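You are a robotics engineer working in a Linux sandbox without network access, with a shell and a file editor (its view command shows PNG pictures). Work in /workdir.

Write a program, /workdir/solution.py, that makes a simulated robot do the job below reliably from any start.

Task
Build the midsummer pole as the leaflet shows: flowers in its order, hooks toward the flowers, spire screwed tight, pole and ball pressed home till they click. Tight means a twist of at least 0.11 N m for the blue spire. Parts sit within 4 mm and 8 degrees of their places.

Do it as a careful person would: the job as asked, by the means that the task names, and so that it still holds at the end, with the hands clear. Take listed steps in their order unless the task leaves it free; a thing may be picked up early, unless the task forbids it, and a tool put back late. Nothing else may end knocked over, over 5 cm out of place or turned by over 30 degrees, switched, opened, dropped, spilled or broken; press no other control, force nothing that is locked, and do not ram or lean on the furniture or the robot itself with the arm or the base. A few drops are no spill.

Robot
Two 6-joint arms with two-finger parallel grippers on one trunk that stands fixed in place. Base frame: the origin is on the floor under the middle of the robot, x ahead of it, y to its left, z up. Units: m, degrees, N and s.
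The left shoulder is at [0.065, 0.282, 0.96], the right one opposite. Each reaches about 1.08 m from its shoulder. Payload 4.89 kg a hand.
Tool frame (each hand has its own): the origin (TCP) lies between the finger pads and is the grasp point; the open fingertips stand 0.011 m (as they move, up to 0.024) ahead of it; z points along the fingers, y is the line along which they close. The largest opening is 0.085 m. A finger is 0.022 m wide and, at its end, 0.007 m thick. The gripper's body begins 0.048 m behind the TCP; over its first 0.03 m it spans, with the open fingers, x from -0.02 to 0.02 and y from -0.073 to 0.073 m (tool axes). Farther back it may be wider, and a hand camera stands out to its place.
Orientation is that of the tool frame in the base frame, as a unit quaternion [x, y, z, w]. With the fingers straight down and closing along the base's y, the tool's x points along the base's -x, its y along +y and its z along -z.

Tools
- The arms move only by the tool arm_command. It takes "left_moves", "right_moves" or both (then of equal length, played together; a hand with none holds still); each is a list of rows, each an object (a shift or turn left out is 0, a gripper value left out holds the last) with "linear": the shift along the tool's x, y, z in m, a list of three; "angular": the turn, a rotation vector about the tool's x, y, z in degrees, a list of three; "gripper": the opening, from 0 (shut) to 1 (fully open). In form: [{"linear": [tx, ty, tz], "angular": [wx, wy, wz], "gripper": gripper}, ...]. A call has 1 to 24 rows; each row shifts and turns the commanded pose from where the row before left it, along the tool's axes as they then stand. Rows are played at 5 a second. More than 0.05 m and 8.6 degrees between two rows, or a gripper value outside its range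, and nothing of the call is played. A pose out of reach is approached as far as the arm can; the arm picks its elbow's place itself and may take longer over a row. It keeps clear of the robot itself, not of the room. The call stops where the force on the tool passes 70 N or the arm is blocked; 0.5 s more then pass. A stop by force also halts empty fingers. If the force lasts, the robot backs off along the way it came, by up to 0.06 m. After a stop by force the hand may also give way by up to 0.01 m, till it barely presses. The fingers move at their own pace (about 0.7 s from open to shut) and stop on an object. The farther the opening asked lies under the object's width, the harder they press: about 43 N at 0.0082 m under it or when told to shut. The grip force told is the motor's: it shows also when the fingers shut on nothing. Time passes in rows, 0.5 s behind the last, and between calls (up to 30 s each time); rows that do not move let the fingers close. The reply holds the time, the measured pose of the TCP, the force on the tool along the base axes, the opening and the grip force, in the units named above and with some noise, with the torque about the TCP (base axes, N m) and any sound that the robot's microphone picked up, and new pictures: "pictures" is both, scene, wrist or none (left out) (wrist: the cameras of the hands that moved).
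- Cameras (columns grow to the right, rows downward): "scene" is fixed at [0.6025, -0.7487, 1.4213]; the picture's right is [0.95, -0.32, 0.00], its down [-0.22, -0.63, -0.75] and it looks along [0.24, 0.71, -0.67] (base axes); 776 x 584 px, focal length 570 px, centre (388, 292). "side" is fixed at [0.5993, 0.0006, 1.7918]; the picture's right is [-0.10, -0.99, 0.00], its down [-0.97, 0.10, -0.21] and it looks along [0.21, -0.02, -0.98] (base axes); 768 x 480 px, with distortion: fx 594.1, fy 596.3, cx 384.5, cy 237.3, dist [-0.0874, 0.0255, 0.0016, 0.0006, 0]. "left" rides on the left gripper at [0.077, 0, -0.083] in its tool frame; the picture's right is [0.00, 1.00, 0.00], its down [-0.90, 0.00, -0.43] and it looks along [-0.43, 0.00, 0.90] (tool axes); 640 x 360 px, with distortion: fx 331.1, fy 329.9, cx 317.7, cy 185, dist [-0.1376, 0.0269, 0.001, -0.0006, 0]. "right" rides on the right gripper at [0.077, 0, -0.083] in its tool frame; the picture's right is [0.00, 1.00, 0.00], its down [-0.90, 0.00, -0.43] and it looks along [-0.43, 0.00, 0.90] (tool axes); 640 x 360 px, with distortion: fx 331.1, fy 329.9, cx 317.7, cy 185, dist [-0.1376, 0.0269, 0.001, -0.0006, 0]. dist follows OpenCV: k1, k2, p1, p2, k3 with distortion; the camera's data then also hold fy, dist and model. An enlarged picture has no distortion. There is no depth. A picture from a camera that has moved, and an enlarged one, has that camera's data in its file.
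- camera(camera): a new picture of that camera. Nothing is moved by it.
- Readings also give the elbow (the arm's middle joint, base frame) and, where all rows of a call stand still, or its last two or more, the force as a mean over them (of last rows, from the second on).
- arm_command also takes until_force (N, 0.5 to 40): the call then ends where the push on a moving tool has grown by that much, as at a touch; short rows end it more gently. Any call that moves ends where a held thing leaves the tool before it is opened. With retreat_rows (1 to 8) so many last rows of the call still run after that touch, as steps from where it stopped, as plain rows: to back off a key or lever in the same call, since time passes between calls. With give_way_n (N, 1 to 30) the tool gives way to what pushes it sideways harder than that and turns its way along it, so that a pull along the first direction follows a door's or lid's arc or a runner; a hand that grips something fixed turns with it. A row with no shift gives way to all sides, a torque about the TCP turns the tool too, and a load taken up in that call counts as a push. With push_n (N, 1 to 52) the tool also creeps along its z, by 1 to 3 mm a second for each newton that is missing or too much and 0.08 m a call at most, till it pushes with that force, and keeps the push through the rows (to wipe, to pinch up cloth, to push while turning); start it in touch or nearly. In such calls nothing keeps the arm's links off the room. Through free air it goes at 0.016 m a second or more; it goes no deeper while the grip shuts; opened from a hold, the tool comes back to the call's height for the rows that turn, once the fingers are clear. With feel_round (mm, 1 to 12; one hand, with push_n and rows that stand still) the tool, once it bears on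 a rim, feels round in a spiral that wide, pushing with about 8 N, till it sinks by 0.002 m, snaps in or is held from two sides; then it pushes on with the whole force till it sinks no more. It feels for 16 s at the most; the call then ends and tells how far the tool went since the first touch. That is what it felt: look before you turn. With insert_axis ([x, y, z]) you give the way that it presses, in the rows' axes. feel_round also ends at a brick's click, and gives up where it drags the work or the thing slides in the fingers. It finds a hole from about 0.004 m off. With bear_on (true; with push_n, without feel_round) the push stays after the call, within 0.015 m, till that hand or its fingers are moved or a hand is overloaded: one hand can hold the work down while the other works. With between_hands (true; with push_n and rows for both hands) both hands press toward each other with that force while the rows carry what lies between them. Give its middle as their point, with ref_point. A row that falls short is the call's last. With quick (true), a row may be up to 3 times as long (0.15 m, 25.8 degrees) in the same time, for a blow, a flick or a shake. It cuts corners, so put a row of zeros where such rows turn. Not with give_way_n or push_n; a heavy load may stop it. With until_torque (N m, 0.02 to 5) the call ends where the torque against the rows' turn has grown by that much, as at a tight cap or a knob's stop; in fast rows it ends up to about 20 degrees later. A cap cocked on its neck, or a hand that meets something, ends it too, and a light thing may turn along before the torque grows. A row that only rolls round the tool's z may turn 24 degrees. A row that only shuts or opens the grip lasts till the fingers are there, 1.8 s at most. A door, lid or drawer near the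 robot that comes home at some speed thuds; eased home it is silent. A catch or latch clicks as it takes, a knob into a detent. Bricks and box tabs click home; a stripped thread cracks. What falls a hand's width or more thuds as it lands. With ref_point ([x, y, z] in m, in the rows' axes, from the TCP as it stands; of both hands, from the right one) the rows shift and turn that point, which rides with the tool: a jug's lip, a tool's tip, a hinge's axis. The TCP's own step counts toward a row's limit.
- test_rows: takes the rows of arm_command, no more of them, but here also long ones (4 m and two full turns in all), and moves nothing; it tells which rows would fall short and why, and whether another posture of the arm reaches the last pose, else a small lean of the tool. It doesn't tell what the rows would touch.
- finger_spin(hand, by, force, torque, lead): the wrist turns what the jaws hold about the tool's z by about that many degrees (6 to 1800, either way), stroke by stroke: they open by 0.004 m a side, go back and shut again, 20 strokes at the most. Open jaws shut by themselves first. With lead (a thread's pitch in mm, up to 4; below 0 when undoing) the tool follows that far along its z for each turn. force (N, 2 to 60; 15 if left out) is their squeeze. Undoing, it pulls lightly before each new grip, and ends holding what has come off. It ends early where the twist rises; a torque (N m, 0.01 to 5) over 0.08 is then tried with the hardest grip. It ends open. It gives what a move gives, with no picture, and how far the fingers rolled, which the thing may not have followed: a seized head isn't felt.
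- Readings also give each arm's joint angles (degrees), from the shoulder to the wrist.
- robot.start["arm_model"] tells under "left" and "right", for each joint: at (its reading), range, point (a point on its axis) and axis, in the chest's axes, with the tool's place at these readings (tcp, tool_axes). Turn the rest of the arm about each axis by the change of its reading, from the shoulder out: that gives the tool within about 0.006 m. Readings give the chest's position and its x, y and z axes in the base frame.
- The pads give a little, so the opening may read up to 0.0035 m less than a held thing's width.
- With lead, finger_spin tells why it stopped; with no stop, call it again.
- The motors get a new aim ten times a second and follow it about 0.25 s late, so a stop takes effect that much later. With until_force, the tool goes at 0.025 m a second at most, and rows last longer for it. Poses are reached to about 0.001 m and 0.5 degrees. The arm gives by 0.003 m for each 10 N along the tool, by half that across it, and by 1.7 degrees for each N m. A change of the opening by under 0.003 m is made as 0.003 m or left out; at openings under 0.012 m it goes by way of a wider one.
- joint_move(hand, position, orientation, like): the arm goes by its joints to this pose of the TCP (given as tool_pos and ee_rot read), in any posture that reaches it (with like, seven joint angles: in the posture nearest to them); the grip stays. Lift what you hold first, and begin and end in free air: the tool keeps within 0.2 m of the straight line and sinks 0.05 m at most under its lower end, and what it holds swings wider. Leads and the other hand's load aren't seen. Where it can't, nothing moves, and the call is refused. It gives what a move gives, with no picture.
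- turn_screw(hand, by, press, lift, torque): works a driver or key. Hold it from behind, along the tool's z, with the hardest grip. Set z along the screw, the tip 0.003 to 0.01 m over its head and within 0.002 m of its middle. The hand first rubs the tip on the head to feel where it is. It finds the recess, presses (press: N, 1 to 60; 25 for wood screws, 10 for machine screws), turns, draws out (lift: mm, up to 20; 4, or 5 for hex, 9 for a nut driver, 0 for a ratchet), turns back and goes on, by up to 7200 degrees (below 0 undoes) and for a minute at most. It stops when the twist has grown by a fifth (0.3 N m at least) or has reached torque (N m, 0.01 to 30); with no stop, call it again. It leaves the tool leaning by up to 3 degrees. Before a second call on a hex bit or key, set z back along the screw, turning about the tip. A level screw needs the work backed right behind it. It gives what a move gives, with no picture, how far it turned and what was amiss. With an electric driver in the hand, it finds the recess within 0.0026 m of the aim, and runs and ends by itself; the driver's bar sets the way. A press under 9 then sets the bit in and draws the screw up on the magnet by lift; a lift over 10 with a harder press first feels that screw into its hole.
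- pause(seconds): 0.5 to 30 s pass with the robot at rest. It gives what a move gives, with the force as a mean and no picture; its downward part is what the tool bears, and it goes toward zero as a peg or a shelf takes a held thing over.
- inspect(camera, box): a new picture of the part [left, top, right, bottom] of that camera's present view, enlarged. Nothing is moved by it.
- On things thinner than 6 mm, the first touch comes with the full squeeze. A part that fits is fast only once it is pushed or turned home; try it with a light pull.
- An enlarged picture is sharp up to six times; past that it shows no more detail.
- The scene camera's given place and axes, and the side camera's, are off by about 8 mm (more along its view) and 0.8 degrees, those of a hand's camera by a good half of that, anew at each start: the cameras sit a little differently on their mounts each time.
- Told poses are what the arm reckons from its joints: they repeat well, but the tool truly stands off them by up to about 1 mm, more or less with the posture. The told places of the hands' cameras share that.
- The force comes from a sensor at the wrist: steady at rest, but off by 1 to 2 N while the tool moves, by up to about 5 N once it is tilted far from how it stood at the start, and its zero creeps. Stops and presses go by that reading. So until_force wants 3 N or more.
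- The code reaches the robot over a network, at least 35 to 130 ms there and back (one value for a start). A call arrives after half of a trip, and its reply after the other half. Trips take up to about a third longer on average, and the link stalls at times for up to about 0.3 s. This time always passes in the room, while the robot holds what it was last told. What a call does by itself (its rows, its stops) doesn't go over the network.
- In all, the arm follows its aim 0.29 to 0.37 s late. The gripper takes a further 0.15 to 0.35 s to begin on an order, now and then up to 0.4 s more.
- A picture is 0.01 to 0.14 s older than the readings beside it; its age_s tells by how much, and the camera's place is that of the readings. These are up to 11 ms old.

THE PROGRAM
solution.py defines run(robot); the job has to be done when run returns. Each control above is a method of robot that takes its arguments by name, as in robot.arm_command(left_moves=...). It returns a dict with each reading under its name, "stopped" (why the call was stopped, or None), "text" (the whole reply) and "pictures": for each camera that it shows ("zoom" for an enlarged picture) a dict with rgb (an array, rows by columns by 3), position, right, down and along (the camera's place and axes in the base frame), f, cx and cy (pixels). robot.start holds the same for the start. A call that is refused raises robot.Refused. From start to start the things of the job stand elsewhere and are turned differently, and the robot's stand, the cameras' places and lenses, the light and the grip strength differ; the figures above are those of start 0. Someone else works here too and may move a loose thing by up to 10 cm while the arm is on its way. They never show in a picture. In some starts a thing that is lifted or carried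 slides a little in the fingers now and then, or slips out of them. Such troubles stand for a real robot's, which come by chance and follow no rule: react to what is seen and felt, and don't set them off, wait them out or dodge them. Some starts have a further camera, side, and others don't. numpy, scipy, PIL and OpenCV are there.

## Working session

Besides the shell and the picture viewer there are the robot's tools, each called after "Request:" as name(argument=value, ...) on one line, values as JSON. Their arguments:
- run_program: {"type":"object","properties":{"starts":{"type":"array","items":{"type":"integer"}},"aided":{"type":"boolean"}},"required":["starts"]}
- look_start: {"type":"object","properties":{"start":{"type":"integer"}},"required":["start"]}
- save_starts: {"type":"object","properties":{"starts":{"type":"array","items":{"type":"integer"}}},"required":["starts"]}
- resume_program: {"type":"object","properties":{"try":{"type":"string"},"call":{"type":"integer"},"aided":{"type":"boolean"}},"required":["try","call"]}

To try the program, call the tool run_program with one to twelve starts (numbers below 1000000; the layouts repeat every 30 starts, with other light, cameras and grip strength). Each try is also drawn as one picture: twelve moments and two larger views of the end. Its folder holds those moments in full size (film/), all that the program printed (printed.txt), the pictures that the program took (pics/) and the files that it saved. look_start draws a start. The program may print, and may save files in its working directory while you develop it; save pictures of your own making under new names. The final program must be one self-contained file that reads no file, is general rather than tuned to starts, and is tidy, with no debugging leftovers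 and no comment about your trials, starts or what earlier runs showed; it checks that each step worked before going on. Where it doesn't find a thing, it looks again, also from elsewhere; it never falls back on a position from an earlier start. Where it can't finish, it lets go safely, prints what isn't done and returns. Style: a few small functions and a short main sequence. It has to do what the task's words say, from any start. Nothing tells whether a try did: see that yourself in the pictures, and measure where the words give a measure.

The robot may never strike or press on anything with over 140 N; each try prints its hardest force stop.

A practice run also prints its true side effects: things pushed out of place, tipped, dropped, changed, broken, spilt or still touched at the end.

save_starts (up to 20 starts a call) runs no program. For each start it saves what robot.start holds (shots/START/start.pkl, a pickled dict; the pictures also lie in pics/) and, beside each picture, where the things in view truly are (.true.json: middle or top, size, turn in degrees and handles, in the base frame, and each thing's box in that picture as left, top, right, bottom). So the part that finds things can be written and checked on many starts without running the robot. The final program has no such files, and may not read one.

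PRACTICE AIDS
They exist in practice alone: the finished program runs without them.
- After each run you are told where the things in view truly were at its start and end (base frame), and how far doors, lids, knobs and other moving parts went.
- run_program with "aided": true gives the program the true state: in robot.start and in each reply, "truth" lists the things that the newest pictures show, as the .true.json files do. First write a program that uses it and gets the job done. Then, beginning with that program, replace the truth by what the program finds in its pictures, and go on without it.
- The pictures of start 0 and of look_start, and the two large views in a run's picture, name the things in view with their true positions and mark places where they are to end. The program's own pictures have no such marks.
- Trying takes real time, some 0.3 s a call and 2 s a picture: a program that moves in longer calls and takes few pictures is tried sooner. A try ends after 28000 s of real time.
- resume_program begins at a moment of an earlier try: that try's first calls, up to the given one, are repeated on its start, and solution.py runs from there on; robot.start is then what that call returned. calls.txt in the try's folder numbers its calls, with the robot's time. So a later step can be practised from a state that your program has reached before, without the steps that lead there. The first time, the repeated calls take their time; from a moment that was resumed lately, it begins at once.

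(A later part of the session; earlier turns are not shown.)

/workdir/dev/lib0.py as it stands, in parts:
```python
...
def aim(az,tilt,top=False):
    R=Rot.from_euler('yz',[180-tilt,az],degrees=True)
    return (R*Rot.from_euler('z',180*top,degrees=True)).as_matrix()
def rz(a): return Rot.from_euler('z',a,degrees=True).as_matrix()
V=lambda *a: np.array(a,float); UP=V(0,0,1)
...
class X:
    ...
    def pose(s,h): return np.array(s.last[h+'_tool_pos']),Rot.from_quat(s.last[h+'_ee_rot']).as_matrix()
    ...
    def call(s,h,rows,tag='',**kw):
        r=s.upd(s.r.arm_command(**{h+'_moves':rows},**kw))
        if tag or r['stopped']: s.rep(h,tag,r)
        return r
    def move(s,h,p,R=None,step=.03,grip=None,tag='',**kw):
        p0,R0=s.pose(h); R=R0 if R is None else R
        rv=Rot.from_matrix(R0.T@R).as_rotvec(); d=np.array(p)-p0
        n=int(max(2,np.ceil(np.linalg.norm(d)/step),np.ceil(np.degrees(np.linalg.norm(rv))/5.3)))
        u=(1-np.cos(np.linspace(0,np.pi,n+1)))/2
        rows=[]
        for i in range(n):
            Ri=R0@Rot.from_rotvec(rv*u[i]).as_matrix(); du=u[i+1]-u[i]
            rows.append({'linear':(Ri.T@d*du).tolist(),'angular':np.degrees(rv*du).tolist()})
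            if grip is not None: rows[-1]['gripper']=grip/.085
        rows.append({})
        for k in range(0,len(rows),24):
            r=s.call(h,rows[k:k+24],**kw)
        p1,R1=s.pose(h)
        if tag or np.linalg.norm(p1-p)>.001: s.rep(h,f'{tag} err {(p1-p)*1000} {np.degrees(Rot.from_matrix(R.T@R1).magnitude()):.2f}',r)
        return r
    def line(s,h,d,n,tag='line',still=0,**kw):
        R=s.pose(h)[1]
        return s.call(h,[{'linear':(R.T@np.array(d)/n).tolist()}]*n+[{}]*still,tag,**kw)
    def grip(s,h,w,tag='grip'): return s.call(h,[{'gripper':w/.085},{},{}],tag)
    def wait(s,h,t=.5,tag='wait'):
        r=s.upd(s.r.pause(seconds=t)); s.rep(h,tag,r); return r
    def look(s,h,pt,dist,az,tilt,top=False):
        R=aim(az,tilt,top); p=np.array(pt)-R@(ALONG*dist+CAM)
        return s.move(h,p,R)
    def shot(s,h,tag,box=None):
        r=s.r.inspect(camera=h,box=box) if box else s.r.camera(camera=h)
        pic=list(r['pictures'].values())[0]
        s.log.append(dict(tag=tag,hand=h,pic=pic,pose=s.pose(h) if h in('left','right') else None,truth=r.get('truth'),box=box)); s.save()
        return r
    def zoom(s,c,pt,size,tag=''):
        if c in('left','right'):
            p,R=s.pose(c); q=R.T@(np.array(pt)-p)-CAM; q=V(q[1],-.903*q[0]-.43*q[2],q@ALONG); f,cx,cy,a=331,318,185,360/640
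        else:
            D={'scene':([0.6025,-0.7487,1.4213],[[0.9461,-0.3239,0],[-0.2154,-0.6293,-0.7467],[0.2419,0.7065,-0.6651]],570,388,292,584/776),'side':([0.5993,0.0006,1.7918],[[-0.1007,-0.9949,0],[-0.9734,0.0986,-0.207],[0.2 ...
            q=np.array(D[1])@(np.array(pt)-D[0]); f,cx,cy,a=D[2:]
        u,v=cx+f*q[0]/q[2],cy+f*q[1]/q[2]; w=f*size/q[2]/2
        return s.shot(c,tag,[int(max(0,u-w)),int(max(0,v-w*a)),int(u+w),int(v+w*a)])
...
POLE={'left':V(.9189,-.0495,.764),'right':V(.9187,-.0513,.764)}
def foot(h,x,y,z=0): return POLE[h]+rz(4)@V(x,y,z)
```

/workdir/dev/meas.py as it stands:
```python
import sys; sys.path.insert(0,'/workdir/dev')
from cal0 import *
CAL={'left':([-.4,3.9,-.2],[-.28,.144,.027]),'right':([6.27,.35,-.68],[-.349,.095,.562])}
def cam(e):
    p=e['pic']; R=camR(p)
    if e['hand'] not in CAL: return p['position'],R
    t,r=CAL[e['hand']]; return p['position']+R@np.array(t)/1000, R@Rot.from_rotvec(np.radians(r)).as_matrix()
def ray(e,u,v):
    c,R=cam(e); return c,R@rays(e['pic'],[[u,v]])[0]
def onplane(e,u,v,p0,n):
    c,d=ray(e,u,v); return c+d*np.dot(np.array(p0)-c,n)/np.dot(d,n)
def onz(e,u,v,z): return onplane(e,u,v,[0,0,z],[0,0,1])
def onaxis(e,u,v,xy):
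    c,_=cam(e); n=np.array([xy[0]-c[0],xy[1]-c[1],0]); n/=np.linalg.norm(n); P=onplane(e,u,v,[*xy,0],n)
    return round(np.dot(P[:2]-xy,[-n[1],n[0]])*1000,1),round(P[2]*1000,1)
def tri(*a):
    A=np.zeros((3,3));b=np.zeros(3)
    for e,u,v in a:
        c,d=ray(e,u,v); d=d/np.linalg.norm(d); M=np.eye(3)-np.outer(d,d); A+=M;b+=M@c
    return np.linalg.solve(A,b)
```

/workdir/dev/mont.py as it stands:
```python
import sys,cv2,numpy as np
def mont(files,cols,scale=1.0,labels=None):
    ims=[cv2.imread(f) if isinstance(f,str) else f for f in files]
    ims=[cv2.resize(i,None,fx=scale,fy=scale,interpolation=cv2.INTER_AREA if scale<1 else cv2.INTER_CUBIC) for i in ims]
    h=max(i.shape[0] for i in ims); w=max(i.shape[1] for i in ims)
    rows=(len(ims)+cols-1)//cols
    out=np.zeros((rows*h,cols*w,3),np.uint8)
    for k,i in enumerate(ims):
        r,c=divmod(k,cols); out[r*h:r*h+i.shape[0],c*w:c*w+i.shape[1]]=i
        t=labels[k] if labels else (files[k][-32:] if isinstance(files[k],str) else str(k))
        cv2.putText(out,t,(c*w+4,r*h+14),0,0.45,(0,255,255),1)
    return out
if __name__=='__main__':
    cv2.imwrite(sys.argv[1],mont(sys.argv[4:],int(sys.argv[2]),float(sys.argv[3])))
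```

```bash
cd /workdir; cat > dev/show.sh <<'EOF'
#!/bin/bash
d=${D:-$(ls -dt /workdir/runs/* | head -1)}; echo $d; cut -c1-330 $d/out.txt; cd $d/pics; python3 /workdir/dev/mont.py /workdir/dev/m1.png ${1:-3} ${2:-0.75} $(ls -tr *zoom.png | sort -V)
EOF
chmod +x dev/show.sh; dev/show.sh
```

```text
/workdir/runs/006_start0
 err [-0.64 -0.53 -0.74] 0.14 t=5.6 p=[759.8 -47.9 892.7] F=[-0.4, -1.8, 0.9] T=[0.18, 0.06, 0.07] o=0.0853 g=0.0 el=92.9 j7=-16.7 right joints allow a turn about the tool's z of: [190.0, -150.0]
at err [-0.51 -0.08  0.28] 0.18 t=12.4 p=[817.1 189.5 810.4] F=[-0.3, -0.1, -0.6] T=[-0.04, -0.08, 0.08] o=0.0403 g=0.1 el=82.2 j7=-69.0 left joints allow a turn about the tool's z of: [100.0, -240.0]
grip t=14.3 p=[817.2 189.5 810.5] F=[-0.2, 0.0, -0.2] T=[-0.05, -0.09, 0.08] o=0.026 g=40.8 el=82.2 j7=-69.0 left joints allow a turn about the tool's z of: [100.0, -240.0]
wait t=15.3 p=[817.2 189.5 810.5] F=[-0.4, 0.1, -0.2] T=[-0.07, -0.13, 0.09] o=0.026 g=41.0 el=82.2 j7=-69.0
lift t=16.8 p=[817.1 189.5 840.2] F=[-1.1, -0.8, -1.2] T=[-0.01, -0.21, 0.13] o=0.026 g=40.7 el=81.6 j7=-69.0 left joints allow a turn about the tool's z of: [100.0, -240.0]
wait t=17.9 p=[817.1 189.5 839.9] F=[-1.1, -0.5, -1.0] T=[-0.04, -0.21, 0.12] o=0.026 g=41.2 el=81.6 j7=-69.0
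over err [ 0.3   0.37 -0.12] 0.44 t=22.4 p=[841.7  62.8 831. ] F=[-0.1, -0.6, -0.3] T=[0.03, -0.07, 0.09] o=0.026 g=41.7 el=73.5 j7=-42.3 left joints allow a turn about the tool's z of: [130.0, -210.0]
wait t=23.5 p=[841.7  62.7 831. ] F=[0.2, -0.4, -0.2] T=[0.02, -0.03, 0.08] o=0.026 g=41.1 el=73.5 j7=-42.3
down t=26.8 p=[841.6  62.9 810.3] F=[0.0, -0.7, 0.5] T=[0.03, -0.07, 0.09] o=0.026 g=41.1 el=73.8 j7=-42.3 left joints allow a turn about the tool's z of: [130.0, -210.0] stopped in row 14 (left hand): the force on the tool changed by as much as was asked; the commanded pose now lies on the row's line, as far along as the tool g
wait t=27.8 p=[841.6  62.9 810.3] F=[0.0, -0.8, 0.3] T=[0.07, -0.05, 0.1] o=0.026 g=41.3 el=73.8 j7=-42.3
grip t=29.6 p=[841.6  62.9 810.3] F=[0.0, -0.5, 0.1] T=[0.03, -0.03, 0.09] o=0.0341 g=0.1 el=73.8 j7=-42.3 left joints allow a turn about the tool's z of: [130.0, -210.0]
at err [-0.91  0.32  0.38] 0.23 t=36.0 p=[888.7 264.9 810.5] F=[-0.8, -0.7, -0.4] T=[0.03, -0.14, 0.14] o=0.04 g=0.0 el=67.5 j7=-75.0 left joints allow a turn about the tool's z of: [100.0, -250.0]
grip t=37.7 p=[888.8 264.9 810.7] F=[-0.7, -0.5, -0.5] T=[0.0, -0.13, 0.12] o=0.026 g=38.2 el=67.4 j7=-75.0 left joints allow a turn about the tool's z of: [100.0, -250.0]
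wait t=38.8 p=[888.8 264.9 810.7] F=[-0.9, -0.5, -0.3] T=[0.01, -0.15, 0.12] o=0.026 g=38.2 el=67.4 j7=-75.0
lift t=40.2 p=[889.1 264.5 840.8] F=[-0.3, -0.2, -0.9] T=[-0.05, -0.1, 0.06] o=0.026 g=38.8 el=66.6 j7=-75.0 left joints allow a turn about the tool's z of: [100.0, -250.0]
wait t=41.3 p=[889.1 264.5 840.6] F=[-0.5, -0.4, -1.2] T=[-0.03, -0.13, 0.07] o=0.026 g=38.8 el=66.6 j7=-75.0
 err [ 1.32 -0.02 -1.02] 0.44 t=45.3 p=[846.8  25.6 870.1] F=[0.4, -0.3, -0.8] T=[-0.01, -0.02, 0.03] o=0.026 g=38.5 el=68.1 j7=-39.6 left joints allow a turn about the tool's z of: [130.0, -210.0]
over err [ 0.22 -0.42 -0.02] 0.28 t=46.6 p=[845.7  25.2 831.1] F=[-0.5, -0.4, -1.0] T=[-0.03, -0.13, 0.11] o=0.026 g=38.3 el=68.9 j7=-39.5 left joints allow a turn about the tool's z of: [130.0, -210.0]
wait t=47.7 p=[845.7  25.3 831. ] F=[-0.4, -0.4, -0.9] T=[-0.04, -0.11, 0.1] o=0.026 g=38.1 el=68.9 j7=-39.5
down t=49.0 p=[846.   25.2 828.2] F=[-0.2, -0.6, -0.2] T=[-0.02, -0.11, 0.09] o=0.026 g=39.1 el=68.9 j7=-39.5 left joints allow a turn about the tool's z of: [130.0, -210.0] stopped in row 4 (left hand): the force on the tool changed by as much as was asked; the commanded pose now lies on the row's line, as far along as the tool
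wait t=50.0 p=[846.   25.2 828.2] F=[-0.3, -0.5, -0.8] T=[-0.01, -0.1, 0.1] o=0.026 g=38.9 el=68.9 j7=-39.5
feel t=54.9 p=[844.2  26.3 810.1] F=[0.4, -1.4, 0.9] T=[0.06, -0.03, 0.09] o=0.026 g=38.7 el=70.0 j7=-39.5 left joints allow a turn about the tool's z of: [130.0, -210.0] the left tool went since the first touch: [-0.0014, 0.0007, -0.018] stopped in row 3 (left hand): it sank and bears again, or is held from two sides; the comma
wait t=55.9 p=[844.2  26.2 810.1] F=[0.4, -0.8, 0.5] T=[0.05, 0.0, 0.07] o=0.026 g=38.9 el=70.0 j7=-39.5
grip t=57.6 p=[844.2  26.3 810.1] F=[0.2, -0.9, 0.0] T=[0.07, 0.0, 0.07] o=0.0341 g=0.1 el=70.0 j7=-39.5 left joints allow a turn about the tool's z of: [130.0, -210.0]
 err [ 0.79 -0.58  0.28] 0.49 t=63.9 p=[847.4 360.  830.4] F=[-0.2, -1.0, -0.7] T=[0.05, -0.08, 0.1] o=0.04 g=0.0 el=76.9 j7=-84.1 left joints allow a turn about the tool's z of: [90.0, -260.0]
at err [-0.31  0.22 -0.22] 0.27 t=65.3 p=[846.3 360.8 809.9] F=[-0.6, -0.7, -0.6] T=[0.03, -0.13, 0.11] o=0.04 g=0.1 el=77.4 j7=-83.5 left joints allow a turn about the tool's z of: [90.0, -250.0]
grip t=67.2 p=[846.3 360.9 810. ] F=[-0.6, -0.6, -0.2] T=[0.03, -0.09, 0.09] o=0.026 g=38.6 el=77.4 j7=-83.5 left joints allow a turn about the tool's z of: [90.0, -250.0]
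wait t=68.2 p=[846.3 360.9 810. ] F=[-0.3, -0.8, -0.2] T=[0.05, -0.08, 0.09] o=0.026 g=38.5 el=77.4 j7=-83.5
lift t=69.7 p=[846.2 360.9 839.7] F=[0.0, -0.9, -1.1] T=[0.01, -0.05, 0.05] o=0.026 g=38.5 el=76.7 j7=-83.5 left joints allow a turn about the tool's z of: [90.0, -250.0]
wait t=70.8 p=[846.2 360.9 839.5] F=[-0.1, -0.9, -1.1] T=[0.01, -0.06, 0.06] o=0.026 g=38.3 el=76.7 j7=-83.5
 err [ 0.44 -1.02  0.68] 0.51 t=75.5 p=[850.  -12.2 871.8] F=[0.4, -0.6, -1.2] T=[-0.03, -0.05, 0.04] o=0.026 g=38.7 el=63.5 j7=-37.2 left joints allow a turn about the tool's z of: [130.0, -210.0]
over err [-0.06  0.68  0.08] 0.42 t=76.8 p=[849.5 -10.5 831.2] F=[-0.5, -0.7, -1.0] T=[0.0, -0.14, 0.11] o=0.026 g=38.2 el=64.3 j7=-37.2 left joints allow a turn about the tool's z of: [130.0, -210.0]
wait t=78.0 p=[849.6 -10.6 831.5] F=[-0.5, -0.6, -0.9] T=[0.0, -0.14, 0.11] o=0.026 g=38.5 el=64.3 j7=-37.2
down t=79.5 p=[849.6 -10.8 827.9] F=[0.2, -0.8, 0.7] T=[0.03, -0.1, 0.09] o=0.026 g=38.2 el=64.4 j7=-37.2 left joints allow a turn about the tool's z of: [130.0, -210.0] stopped in row 5 (left hand): the force on the tool changed by as much as was asked; the commanded pose now lies on the row's line, as far along as the tool got
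wait t=80.6 p=[849.5 -10.9 827.9] F=[0.0, -0.7, -0.1] T=[0.04, -0.09, 0.1] o=0.026 g=38.4 el=64.4 j7=-37.2
feel t=87.4 p=[846.  -12.5 809.6] F=[0.3, -1.1, 0.5] T=[0.08, -0.04, 0.1] o=0.026 g=38.3 el=65.7 j7=-37.0 left joints allow a turn about the tool's z of: [130.0, -210.0] the left tool went since the first touch: [-0.0033, -0.0016, -0.018] stopped in row 3 (left hand): it sank and bears again, or is held from two sides; the comma
wait t=88.5 p=[846.  -12.5 809.6] F=[0.0, -1.0, 0.2] T=[0.06, -0.06, 0.1] o=0.026 g=38.1 el=65.6 j7=-37.0
grip t=90.2 p=[846.  -12.5 809.6] F=[-0.1, -1.1, -0.3] T=[0.08, -0.06, 0.12] o=0.0341 g=0.0 el=65.6 j7=-37.0 left joints allow a turn about the tool's z of: [130.0, -210.0]
```

View /workdir/dev/m1.png

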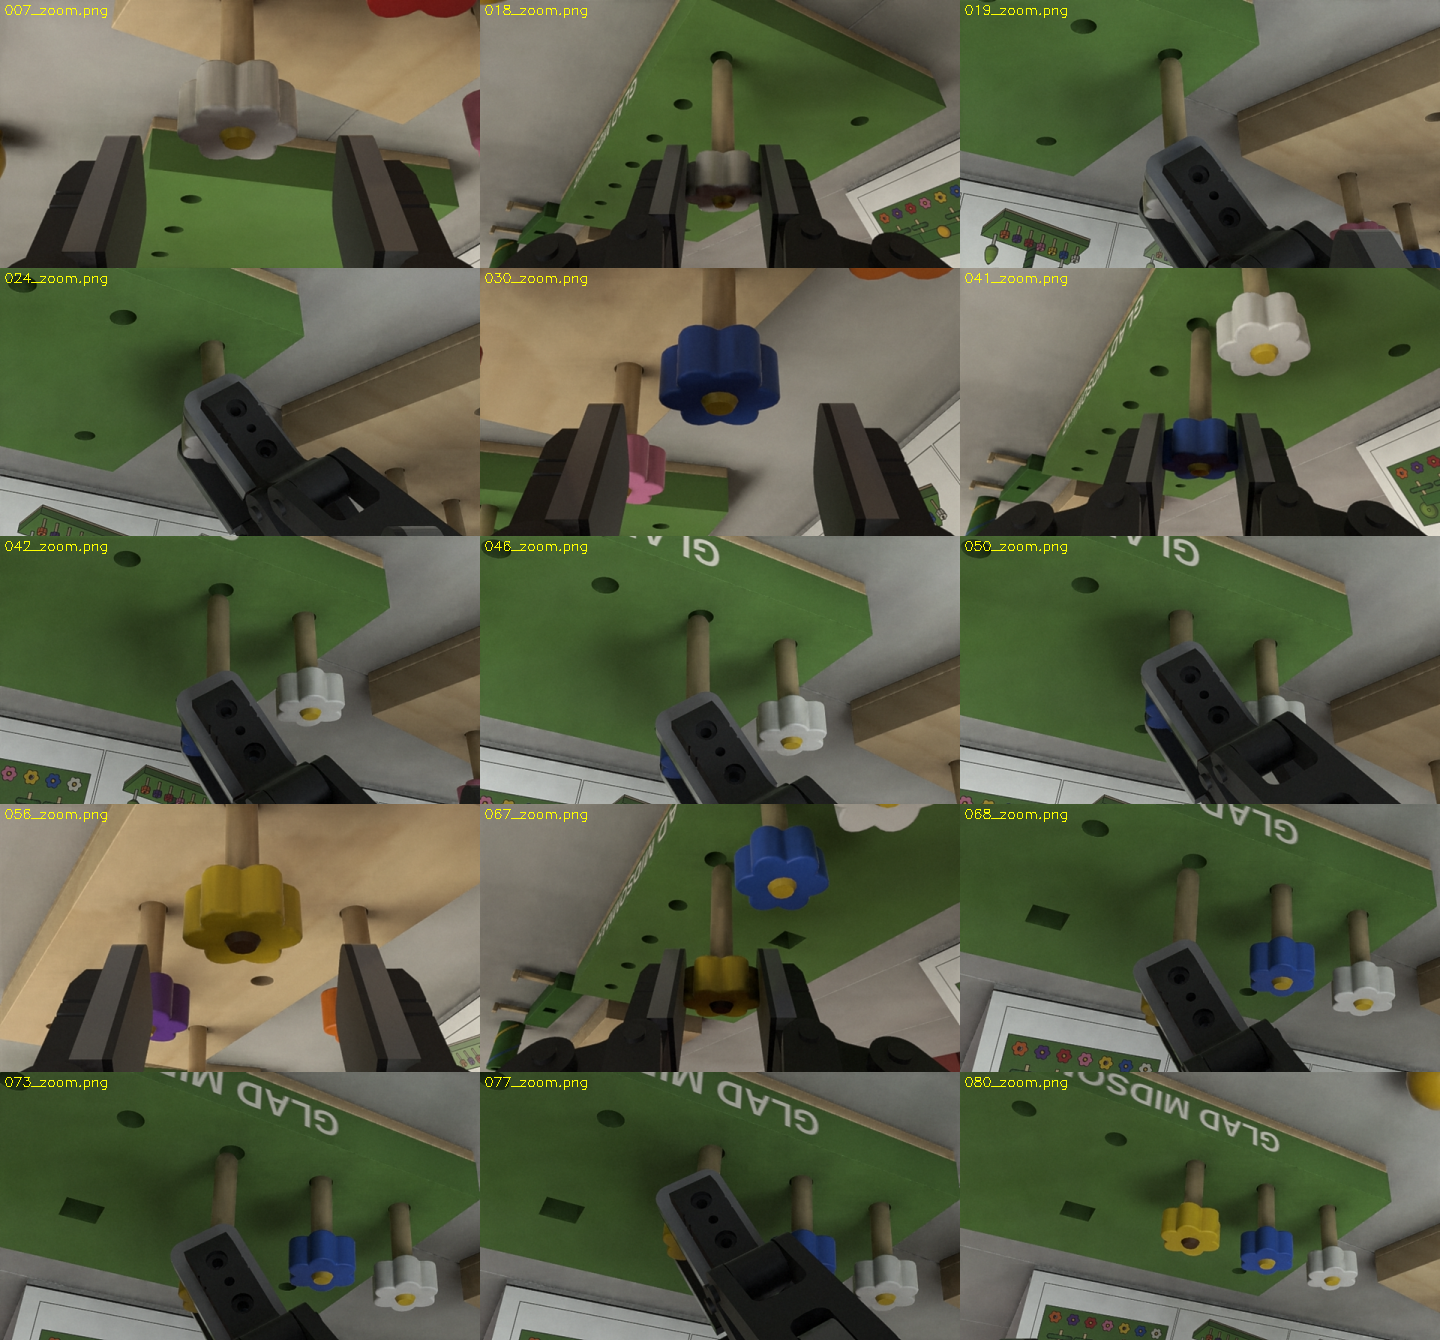

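```bash
cd /workdir
sed -i "s/ex=\[l for l in r\['text'\].split('\\\\n') if not l.startswith(std)\]/ex=[l.split('; the commanded')[0] for l in r['text'].split('\\\\n') if not l.startswith(std) and 'joints allow' not in l]/" dev/lib0.py; grep -n "ex=" dev/lib0.py
sed -i "s/if tag or np.linalg.norm(p1-p)>.001:/if tag or np.linalg.norm(p1-p)>.003:/" dev/lib0.py
cat dev/lib0.py - > solution.py <<'EOF'
def run(robot):
    x=X(robot); h='right'
    x.move('left',[.72,.25,.98],aim(-45,20))
    x.look('left',foot('left',0,0,.04),.25,-70,35)
    src=V(.9265,-.2627,.812); R=aim(20,35); T=src-R[:,2]*.012
    x.move(h,T+UP*.1,R,grip=.05); x.move(h,T,R,tag='at'); x.grip(h,.02); x.line(h,UP*.05,4,'lift')
    dst=foot(h,.02,-.105,.048+.021); T=dst-R[:,2]*.012
    x.move(h,T+UP*.03,R); x.move(h,T,R,tag='over'); x.zoom(h,dst-UP*.035,.2); x.zoom('left',dst-UP*.035,.2)
    r=x.line(h,-UP*.03,15,'down',until_force=4)
    if x.pose(h)[0][2]>T[2]-.012:
        x.call(h,[{}]*3,'feel',push_n=8,feel_round=4,insert_axis=(x.pose(h)[1].T@-UP).tolist())
    x.grip(h,.05); x.move(h,x.pose(h)[0]+UP*.1)
    src=V(.9383,-.4167,.93); R=aim(4,45); T=src-R[:,2]*.01
    x.move(h,T-V(.08,0,-.02),R,grip=.04); x.move(h,T,R,tag='at'); x.grip(h,0); x.wait(h); x.line(h,UP*.03,4,'lift'); x.wait(h); x.move(h,T+UP*.11)
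    dst=foot(h,0,0,.166+.028); T=dst-R[:,2]*.01
    x.move(h,T+UP*.08,R); x.move(h,T,R,tag='over'); x.zoom(h,dst-UP*.17,.1); x.zoom('left',dst-UP*.175,.1)
    r=x.line(h,-UP*.04,15,'down',until_force=4); x.zoom('left',dst-UP*.185,.1)
    x.call(h,[{}]*3,'feel',push_n=8,feel_round=4,insert_axis=(x.pose(h)[1].T@-UP).tolist()); x.zoom('left',dst-UP*.185,.1)
    for f in (10,16,24,32):
        r=x.line(h,-UP*.015,15,f'press{f}',until_force=f); x.wait(h)
        if 'click' in r['text']: break
    x.zoom('left',dst-UP*.185,.1)
    x.grip(h,.04); x.move(h,x.pose(h)[0]-V(.08,0,-.02))
    x.zoom(h,dst+UP*.03,.16)
EOF
```

```text
20:        ex=[l.split('; the commanded')[0] for l in r['text'].split('\n') if not l.startswith(std) and 'joints allow' not in l]
```

Request:
run_program(starts=[0])

```text
start 0: the program crashed; ended at 41 s after 23 calls; force stops 0; side effects: mp pole is still touched; picture: runs/007_start0/film.png
truly, at the start (base frame, m): pole foot middle [0.899, -0.052, 0.752], turned -86.0 degrees; long crossbar middle [0.721, -0.335, 0.747], turned -91.0 degrees; large wreath middle [0.704, 0.333, 0.771], turned -87.0 degrees; large wreath middle [0.708, 0.261, 0.771], turned -87.0 degrees; short crossbar middle [0.827, -0.269, 0.747], turned -92.0 degrees; small wreath middle [0.711, 0.189, 0.766], turned -87.0 degrees; small wreath middle [0.715, 0.117, 0.766], turned -87.0 degrees; pole sleeve middle [0.826, -0.376, 0.763], turned -108.0 degrees; white flower middle [0.82, 0.182, 0.775], turned -100.0 degrees; blue flower middle [0.892, 0.257, 0.775], turned -100.0 degrees; yellow flower middle [0.849, 0.353, 0.775], turned -100.0 degrees; pink flower middle [0.882, 0.2, 0.775], turned -100.0 degrees; red flower middle [0.83,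 0.239, 0.775], turned -100.0 degrees; purple flower middle [0.84, 0.296, 0.775], turned -100.0 degrees; orange flower middle [0.902, 0.315, 0.775], turned -100.0 degrees; little birch middle [0.927, -0.262, 0.796], turned -86.0 degrees
truly, at the end (base frame, m): pole foot middle [0.899, -0.052, 0.752], turned -86.0 degrees; long crossbar middle [0.721, -0.335, 0.747], turned -91.0 degrees; large wreath middle [0.704, 0.333, 0.771], turned -87.0 degrees; large wreath middle [0.708, 0.261, 0.771], turned -87.0 degrees; short crossbar middle [0.827, -0.269, 0.747], turned -92.0 degrees; small wreath middle [0.711, 0.189, 0.766], turned -87.0 degrees; small wreath middle [0.715, 0.117, 0.766], turned -87.0 degrees; pole sleeve middle [0.826, -0.376, 0.763], turned -108.0 degrees; white flower middle [0.82, 0.182, 0.775], turned -100.0 degrees; blue flower middle [0.892, 0.257, 0.775], turned -100.0 degrees; yellow flower middle [0.849, 0.353, 0.775], turned -100.0 degrees; pink flower middle [0.882, 0.2, 0.775], turned -100.0 degrees; red flower middle [0.83, 0.239, 0.775], turned -100.0 degrees; purple flower middle [0.84, 0.296, 0.775], turned -100.0 degrees; orange flower middle [0.902, 0.315, 0.775], turned -100.0 degrees; little birch middle [0.946, -0.154, 0.796], turned -86.0 degrees
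Traceback (most recent call last):
  File "solution.py", line 83, in run
    x.move(h,T+UP*.08,R); x.move(h,T,R,tag='over'); x.zoom(h,dst-UP*.17,.1); x.zoom('left',dst-UP*.175,.1)
                                                    ~~~~~~^^^^^^^^^^^^^^^^^
  File "solution.py", line 63, in zoom
    return s.shot(c,tag,[int(max(0,u-w)),int(max(0,v-w*a)),int(u+w),int(v+w*a)])
           ~~~~~~^^^^^^^^^^^^^^^^^^^^^^^^^^^^^^^^^^^^^^^^^^^^^^^^^^^^^^^^^^^^^^^
  File "solution.py", line 52, in shot
    r=s.r.inspect(camera=h,box=box) if box else s.r.camera(camera=h)
      ~~~~~~~~~~~^^^^^^^^^^^^^^^^^^
Refused: -10 is not a number from 0 to 360
```

```bash
cd /workdir; dev/show.sh
```

```text
/workdir/runs/007_start0
at err [0.17 0.25 0.27] 0.10 t=11.2 p=[ 920.2 -264.8  822.1] F=[-0.3, -1.3, 1.9] T=[0.12, 0.16, 0.08] o=0.0505 g=0.1 el=76.6 j7=-18.4
grip t=12.9 p=[ 920.2 -264.9  822.2] F=[-0.5, -1.4, 2.3] T=[0.13, 0.13, 0.08] o=0.0329 g=42.7 el=76.6 j7=-18.4
lift t=14.4 p=[ 920.  -265.1  872.3] F=[-0.3, -1.3, 0.3] T=[0.17, 0.05, 0.06] o=0.0329 g=42.5 el=76.0 j7=-18.4
over err [-0.01  0.4  -0.03] 0.17 t=17.4 p=[ 939.5 -156.6  842.8] F=[-0.4, -1.4, 1.4] T=[0.14, 0.14, 0.08] o=0.0329 g=42.8 el=65.8 j7=-11.3
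down t=20.9 p=[ 939.5 -156.5  822.3] F=[0.4, -1.2, 2.1] T=[0.16, 0.09, 0.08] o=0.0329 g=43.0 el=66.0 j7=-11.3 stopped in row 14 (right hand): the force on the tool changed by as much as was asked
grip t=22.6 p=[ 939.5 -156.5  822.3] F=[-0.3, -1.3, 1.2] T=[0.14, 0.12, 0.06] o=0.0496 g=0.1 el=66.0 j7=-11.3
at err [ 0.15 -0.01  0.03] 0.42 t=28.7 p=[ 931.4 -417.2  937.1] F=[-0.6, -1.7, 1.8] T=[0.18, 0.16, 0.16] o=0.0397 g=0.0 el=81.2 j7=-10.9
grip t=30.8 p=[ 931.4 -417.2  937.1] F=[-0.3, -1.7, 1.8] T=[0.16, 0.21, 0.15] o=0.0099 g=42.7 el=81.2 j7=-10.9
wait t=31.9 p=[ 931.4 -417.2  937.1] F=[-0.4, -1.8, 1.7] T=[0.18, 0.16, 0.16] o=0.0099 g=42.7 el=81.2 j7=-10.9
lift t=33.4 p=[ 931.5 -417.   966.9] F=[-0.2, -1.6, 0.2] T=[0.19, 0.13, 0.12] o=0.0099 g=43.0 el=80.2 j7=-10.9
wait t=34.4 p=[ 931.5 -417.   967. ] F=[0.0, -1.7, 0.1] T=[0.2, 0.14, 0.13] o=0.0099 g=42.8 el=80.2 j7=-10.9
over err [ 0.25 -0.41 -0.17] 0.26 t=40.9 p=[911.9 -52.2 964.9] F=[0.0, -1.6, 1.4] T=[0.17, 0.26, 0.14] o=0.0099 g=42.4 el=64.0 j7=9.4
```

View /workdir/dev/m1.png

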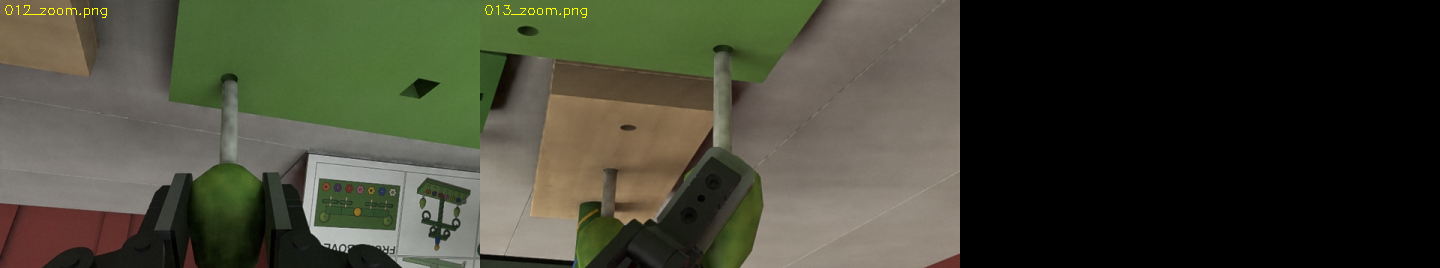

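```bash
cd /workdir; cat dev/lib0.py - > solution.py <<'EOF'
def run(robot):
    x=X(robot); h='right'; dst=foot(h,0,0,.166+.028)
    x.zoom('left',dst-UP*.175,.1)
    r=x.line(h,-UP*.04,15,'down',until_force=4); x.zoom('left',dst-UP*.185,.1)
    x.call(h,[{}]*3,'feel',push_n=8,feel_round=4,insert_axis=(x.pose(h)[1].T@-UP).tolist()); x.zoom('left',dst-UP*.185,.1)
    for f in (10,16,24,32):
        r=x.line(h,-UP*.015,15,f'press{f}',until_force=f); x.wait(h)
        if 'click' in r['text']: break
    x.zoom('left',dst-UP*.185,.1)
    x.grip(h,.04); x.move(h,x.pose(h)[0]-V(.08,0,-.02))
    x.zoom(h,dst+UP*.03,.16)
    # long bar
    c=V(.7355,-.3362,.747); Rb=rz(-1.2); R=aim(90-1.2,45,True); g=V(0,-.03,0)
    T=c+Rb@g-R[:,2]*.0224+UP*(.011*.707-.007+.0005)
    x.move('left',[.75,.25,1.05],aim(-45,20))
    x.move(h,[.72,-.35,.95],aim(0,0)); x.move(h,[.72,-.35,.9],aim(-90,0));  x.move(h,T+UP*.05,R,grip=.04); x.zoom(h,c,.2); x.move(h,T,R,tag='at'); x.grip(h,.005); x.zoom(h,c,.1)
    x.line(h,UP*.03,4,'lift'); x.wait(h); x.move(h,T+UP*.29)
    off=Rb.T@(T-c); R=aim(94,45,True); dst=foot(h,0,0,.995-.764+.007+.003); T=dst+rz(4)@off
    x.move(h,T+UP*.01,R,tag='high');  x.move(h,T,R,tag='over'); x.zoom(h,dst,.1)
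    x.look('left',dst,.25,-30,50); x.zoom('left',dst,.16)
    r=x.line(h,-UP*.1,24,'down',until_force=4); x.zoom(h,x.pose(h)[0]-rz(4)@off,.1)
EOF
```

```text
(no output)
```

Request:
resume_program(try="007_start0", call=23)

```text
refused: call: 1 to 22 in that try
```

```bash
cd /workdir; dev/show.sh
```

```text
/workdir/runs/007_start0
at err [0.17 0.25 0.27] 0.10 t=11.2 p=[ 920.2 -264.8  822.1] F=[-0.3, -1.3, 1.9] T=[0.12, 0.16, 0.08] o=0.0505 g=0.1 el=76.6 j7=-18.4
grip t=12.9 p=[ 920.2 -264.9  822.2] F=[-0.5, -1.4, 2.3] T=[0.13, 0.13, 0.08] o=0.0329 g=42.7 el=76.6 j7=-18.4
lift t=14.4 p=[ 920.  -265.1  872.3] F=[-0.3, -1.3, 0.3] T=[0.17, 0.05, 0.06] o=0.0329 g=42.5 el=76.0 j7=-18.4
over err [-0.01  0.4  -0.03] 0.17 t=17.4 p=[ 939.5 -156.6  842.8] F=[-0.4, -1.4, 1.4] T=[0.14, 0.14, 0.08] o=0.0329 g=42.8 el=65.8 j7=-11.3
down t=20.9 p=[ 939.5 -156.5  822.3] F=[0.4, -1.2, 2.1] T=[0.16, 0.09, 0.08] o=0.0329 g=43.0 el=66.0 j7=-11.3 stopped in row 14 (right hand): the force on the tool changed by as much as was asked
grip t=22.6 p=[ 939.5 -156.5  822.3] F=[-0.3, -1.3, 1.2] T=[0.14, 0.12, 0.06] o=0.0496 g=0.1 el=66.0 j7=-11.3
at err [ 0.15 -0.01  0.03] 0.42 t=28.7 p=[ 931.4 -417.2  937.1] F=[-0.6, -1.7, 1.8] T=[0.18, 0.16, 0.16] o=0.0397 g=0.0 el=81.2 j7=-10.9
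grip t=30.8 p=[ 931.4 -417.2  937.1] F=[-0.3, -1.7, 1.8] T=[0.16, 0.21, 0.15] o=0.0099 g=42.7 el=81.2 j7=-10.9
wait t=31.9 p=[ 931.4 -417.2  937.1] F=[-0.4, -1.8, 1.7] T=[0.18, 0.16, 0.16] o=0.0099 g=42.7 el=81.2 j7=-10.9
lift t=33.4 p=[ 931.5 -417.   966.9] F=[-0.2, -1.6, 0.2] T=[0.19, 0.13, 0.12] o=0.0099 g=43.0 el=80.2 j7=-10.9
wait t=34.4 p=[ 931.5 -417.   967. ] F=[0.0, -1.7, 0.1] T=[0.2, 0.14, 0.13] o=0.0099 g=42.8 el=80.2 j7=-10.9
over err [ 0.25 -0.41 -0.17] 0.26 t=40.9 p=[911.9 -52.2 964.9] F=[0.0, -1.6, 1.4] T=[0.17, 0.26, 0.14] o=0.0099 g=42.4 el=64.0 j7=9.4
```

View /workdir/dev/m1.png

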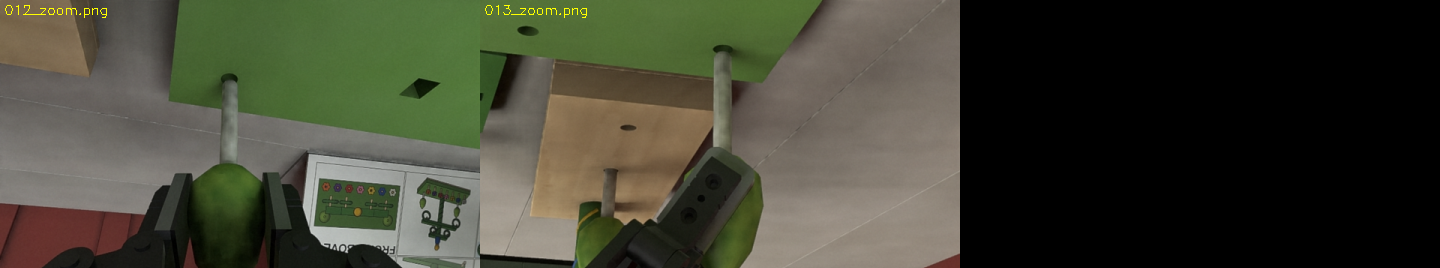

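Request:
resume_program(try="007_start0", call=22)

```text
start 0: the program crashed; ended at 81 s after 17 calls; force stops 0; side effects: none; picture: runs/008_start0/film.png
truly, at the start (base frame, m): pole foot middle [0.899, -0.052, 0.752], turned -86.0 degrees; long crossbar middle [0.721, -0.335, 0.747], turned -91.0 degrees; large wreath middle [0.704, 0.333, 0.771], turned -87.0 degrees; large wreath middle [0.708, 0.261, 0.771], turned -87.0 degrees; short crossbar middle [0.827, -0.269, 0.747], turned -92.0 degrees; small wreath middle [0.711, 0.189, 0.766], turned -87.0 degrees; small wreath middle [0.715, 0.117, 0.766], turned -87.0 degrees; pole sleeve middle [0.826, -0.376, 0.763], turned -108.0 degrees; white flower middle [0.82, 0.182, 0.775], turned -100.0 degrees; blue flower middle [0.892, 0.257, 0.775], turned -100.0 degrees; yellow flower middle [0.849, 0.353, 0.775], turned -100.0 degrees; pink flower middle [0.882, 0.2, 0.775], turned -100.0 degrees; red flower middle [0.83, 0.239, 0.775], turned -100.0 degrees; purple flower middle [0.84, 0.296, 0.775], turned -100.0 degrees; orange flower middle [0.902, 0.315, 0.775], turned -100.0 degrees; little birch middle [0.927, -0.262, 0.796], turned -86.0 degrees
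truly, at the end (base frame, m): pole foot middle [0.899, -0.052, 0.752], turned -86.0 degrees; long crossbar middle [0.721, -0.335, 0.747], turned -91.0 degrees; large wreath middle [0.704, 0.333, 0.771], turned -87.0 degrees; large wreath middle [0.708, 0.261, 0.771], turned -87.0 degrees; short crossbar middle [0.827, -0.269, 0.747], turned -92.0 degrees; small wreath middle [0.711, 0.189, 0.766], turned -87.0 degrees; small wreath middle [0.715, 0.117, 0.766], turned -87.0 degrees; pole sleeve middle [0.826, -0.376, 0.763], turned -108.0 degrees; white flower middle [0.82, 0.182, 0.775], turned -100.0 degrees; blue flower middle [0.892, 0.257, 0.775], turned -100.0 degrees; yellow flower middle [0.849, 0.353, 0.775], turned -100.0 degrees; pink flower middle [0.882, 0.2, 0.775], turned -100.0 degrees; red flower middle [0.83, 0.239, 0.775], turned -100.0 degrees; purple flower middle [0.84, 0.296, 0.775], turned -100.0 degrees; orange flower middle [0.902, 0.315, 0.775], turned -100.0 degrees; little birch middle [0.946, -0.154, 0.796], turned -86.0 degrees
Traceback (most recent call last):
  File "solution.py", line 78, in run
    x.zoom(h,dst+UP*.03,.16)
    ~~~~~~^^^^^^^^^^^^^^^^^^
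  File "solution.py", line 63, in zoom
    return s.shot(c,tag,[int(max(0,u-w)),int(max(0,v-w*a)),int(u+w),int(v+w*a)])
           ~~~~~~^^^^^^^^^^^^^^^^^^^^^^^^^^^^^^^^^^^^^^^^^^^^^^^^^^^^^^^^^^^^^^^
  File "solution.py", line 52, in shot
    r=s.r.inspect(camera=h,box=box) if box else s.r.camera(camera=h)
      ~~~~~~~~~~~^^^^^^^^^^^^^^^^^^
Refused: 458 is not a number from 0 to 360
```

```bash
cd /workdir; dev/show.sh
```

```text
/workdir/runs/008_start0
down t=42.9 p=[911.9 -52.3 955.1] F=[-0.4, -1.2, 2.6] T=[0.14, 0.16, 0.11] o=0.0099 g=43.3 el=64.4 j7=9.4 stopped in row 7 (right hand): the force on the tool changed by as much as was asked
feel t=60.2 p=[911.6 -53.4 954.8] F=[1.1, -0.4, 7.8] T=[0.16, -0.08, 0.06] o=0.0099 g=43.2 el=64.9 j7=10.1 the right tool went since the first touch: [-0.0002, -0.0012, -0.0004]
press10 t=62.6 p=[911.4 -53.  954.8] F=[-0.1, -1.0, 1.5] T=[0.12, 0.19, 0.06] o=0.0099 g=42.9 el=65.0 j7=9.6 stopped in row 9 (right hand): the force on the tool changed by as much as was asked
wait t=63.6 p=[911.4 -53.  954.8] F=[0.4, -1.5, 1.1] T=[0.2, 0.14, 0.13] o=0.0099 g=43.1 el=64.6 j7=9.5
press16 t=66.7 p=[911.1 -53.4 954.8] F=[1.2, -1.6, 2.6] T=[0.25, 0.04, 0.16] o=0.0099 g=42.5 el=64.9 j7=9.5 stopped in row 12 (right hand): the force on the tool changed by as much as was asked
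wait t=67.7 p=[910.8 -53.4 954.7] F=[0.6, -1.6, 1.8] T=[0.18, 0.16, 0.15] o=0.0099 g=42.8 el=64.8 j7=9.5
press24 t=71.4 p=[910.9 -53.5 954.5] F=[-1.6, -1.5, 23.8] T=[0.12, 0.19, 0.14] o=0.0099 g=42.3 el=65.1 j7=9.5
wait t=72.4 p=[910.9 -53.5 954.5] F=[-1.6, -1.8, 23.8] T=[0.14, 0.16, 0.18] o=0.0099 g=43.1 el=65.1 j7=9.5
press32 t=76.1 p=[910.6 -53.  950.2] F=[-0.3, -1.9, 41.6] T=[0.01, -0.02, 0.14] o=0.0099 g=42.9 el=65.8 j7=9.3
wait t=77.2 p=[910.6 -52.9 950.2] F=[-0.3, -2.2, 41.4] T=[0.03, -0.09, 0.18] o=0.0099 g=42.4 el=65.8 j7=9.3
grip t=79.9 p=[910.7 -52.9 950.3] F=[-0.3, -1.6, 1.4] T=[0.17, 0.17, 0.14] o=0.04 g=0.0 el=66.0 j7=9.3
 err [  1.3  -1.3 -22.3] 2.37 t=81.4 p=[832.  -54.2 948. ] F=[-0.1, -1.2, 1.0] T=[0.15, 0.16, 0.08] o=0.04 g=0.1 el=81.5 j7=10.9
```

View /workdir/dev/m1.png

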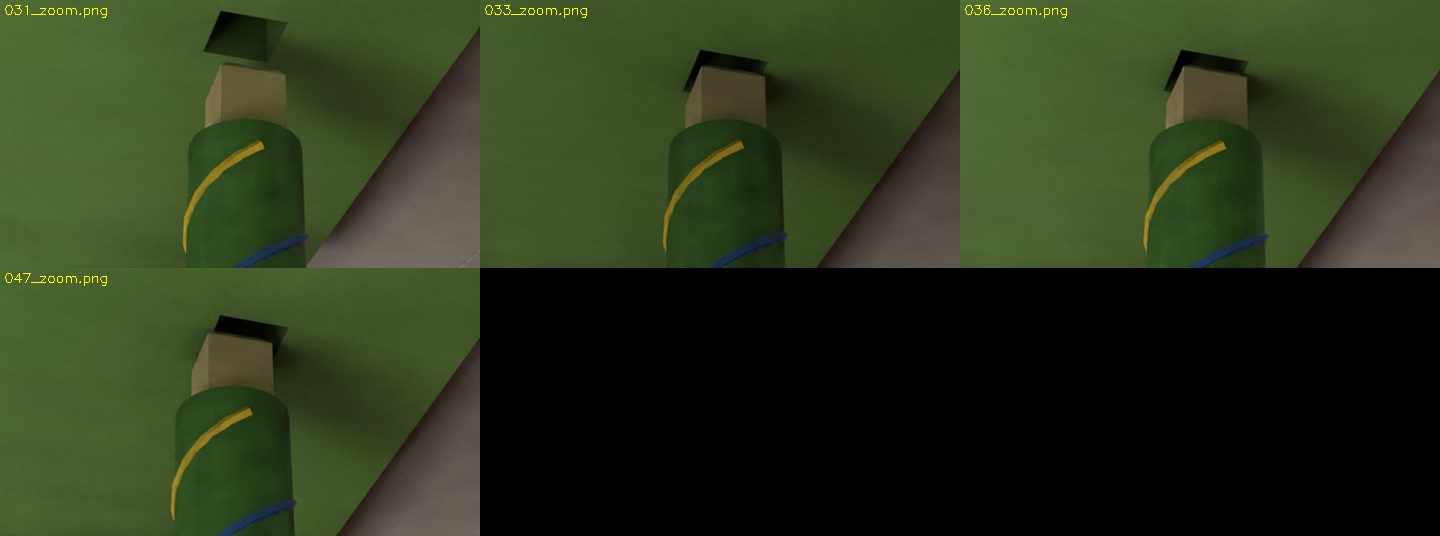

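```bash
cd /workdir
cat > dev/t.py <<'EOF'
from meas import *
L=pickle.load(open('/workdir/runs/008_start0/log.pkl','rb')); s=4/3
Rf=Rot.from_euler('z',4,degrees=True).as_matrix(); c=np.array([.9189,-.0495,.764])
for u,v in [(222,11),(287,22),(267,62),(203,52)]: print('hole',(onz(L[0],u*s,v*s,.764)-c)@Rf*1000)
for u,v in [(701,68),(765,79),(686,99)]: print('tenon',(onz(L[1],(u-480)*s,v*s,.7650)-c)@Rf*1000)
EOF
cd dev; python3 t.py; cd ..
python3 - <<'EOF'
s=open('/workdir/dev/lib0.py').read()
s=s.replace("return s.shot(c,tag,[int(max(0,u-w)),int(max(0,v-w*a)),int(u+w),int(v+w*a)])","W=2*round(cx/8)*8 if c in('scene','side') else 640; H=int(W*a); w=min(w,W/2-1); u=np.clip(u,w,W-w); v=np.clip(v,w*a,H-w*a)\n        return s.shot(c,tag,[int(u-w),int(v-w*a),int(u+w),int(v+w*a)])")
open('/workdir/dev/lib0.py','w').write(s)
s=open('/workdir/solution.py').read(); s=s[s.index('def run'):]
s=s.replace("    x.zoom('left',dst-UP*.175,.1)\n","    x.line(h,V(0,.0017,0),2,still=2); x.zoom('left',dst-UP*.175,.1)\n")
s=s.replace("""    x.call(h,[{}]*3,'feel',push_n=8,feel_round=4,insert_axis=(x.pose(h)[1].T@-UP).tolist()); x.zoom('left',dst-UP*.185,.1)
    for f in (10,16,24,32):
        r=x.line(h,-UP*.015,15,f'press{f}',until_force=f); x.wait(h)
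""","""    assert x.pose(h)[0][2]<.95
    for f in (10,16,24,32):
        r=x.line(h,-UP*.025,15,f'press{f}',until_force=f)
""")
open('/workdir/solution.py','w').write(open('/workdir/dev/lib0.py').read()+s)
EOF
```

```text
hole [-6.035   5.8212  0.    ]
hole [8.3982 6.0674 0.    ]
hole [ 8.4763 -8.8074  0.    ]
hole [-6.3218 -9.1642  0.    ]
tenon [-4.9415  1.1245  1.    ]
tenon [9.3444 1.2389 1.    ]
tenon [ -5.2403 -10.3618   1.    ]
```

Request:
resume_program(try="007_start0", call=22)

```text
start 0: the program ran to its end; ended at 94 s after 30 calls; force stops 0; side effects: mp bar long is still touched; picture: runs/009_start0/film.png
truly, at the start (base frame, m): pole foot middle [0.899, -0.052, 0.752], turned -86.0 degrees; long crossbar middle [0.721, -0.335, 0.747], turned -91.0 degrees; large wreath middle [0.704, 0.333, 0.771], turned -87.0 degrees; large wreath middle [0.708, 0.261, 0.771], turned -87.0 degrees; short crossbar middle [0.827, -0.269, 0.747], turned -92.0 degrees; small wreath middle [0.711, 0.189, 0.766], turned -87.0 degrees; small wreath middle [0.715, 0.117, 0.766], turned -87.0 degrees; pole sleeve middle [0.826, -0.376, 0.763], turned -108.0 degrees; white flower middle [0.82, 0.182, 0.775], turned -100.0 degrees; blue flower middle [0.892, 0.257, 0.775], turned -100.0 degrees; yellow flower middle [0.849, 0.353, 0.775], turned -100.0 degrees; pink flower middle [0.882, 0.2, 0.775], turned -100.0 degrees; red flower middle [0.83, 0.239, 0.775], turned -100.0 degrees; purple flower middle [0.84, 0.296, 0.775], turned -100.0 degrees; orange flower middle [0.902, 0.315, 0.775], turned -100.0 degrees; little birch middle [0.927, -0.262, 0.796], turned -86.0 degrees
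truly, at the end (base frame, m): pole foot middle [0.899, -0.052, 0.752], turned -86.0 degrees; long crossbar middle [0.904, -0.052, 0.915], turned -86.0 degrees; large wreath middle [0.704, 0.333, 0.771], turned -87.0 degrees; large wreath middle [0.708, 0.261, 0.771], turned -87.0 degrees; short crossbar middle [0.827, -0.269, 0.747], turned -92.0 degrees; small wreath middle [0.711, 0.189, 0.766], turned -87.0 degrees; small wreath middle [0.715, 0.117, 0.766], turned -87.0 degrees; pole sleeve middle [0.826, -0.376, 0.763], turned -108.0 degrees; white flower middle [0.82, 0.182, 0.775], turned -100.0 degrees; blue flower middle [0.892, 0.257, 0.775], turned -100.0 degrees; yellow flower middle [0.849, 0.353, 0.775], turned -100.0 degrees; pink flower middle [0.882, 0.2, 0.775], turned -100.0 degrees; red flower middle [0.83, 0.239, 0.775], turned -100.0 degrees; purple flower middle [0.84, 0.296, 0.775], turned -100.0 degrees; orange flower middle [0.902, 0.315, 0.775], turned -100.0 degrees; little birch middle [0.946, -0.154, 0.796], turned -86.0 degrees
```

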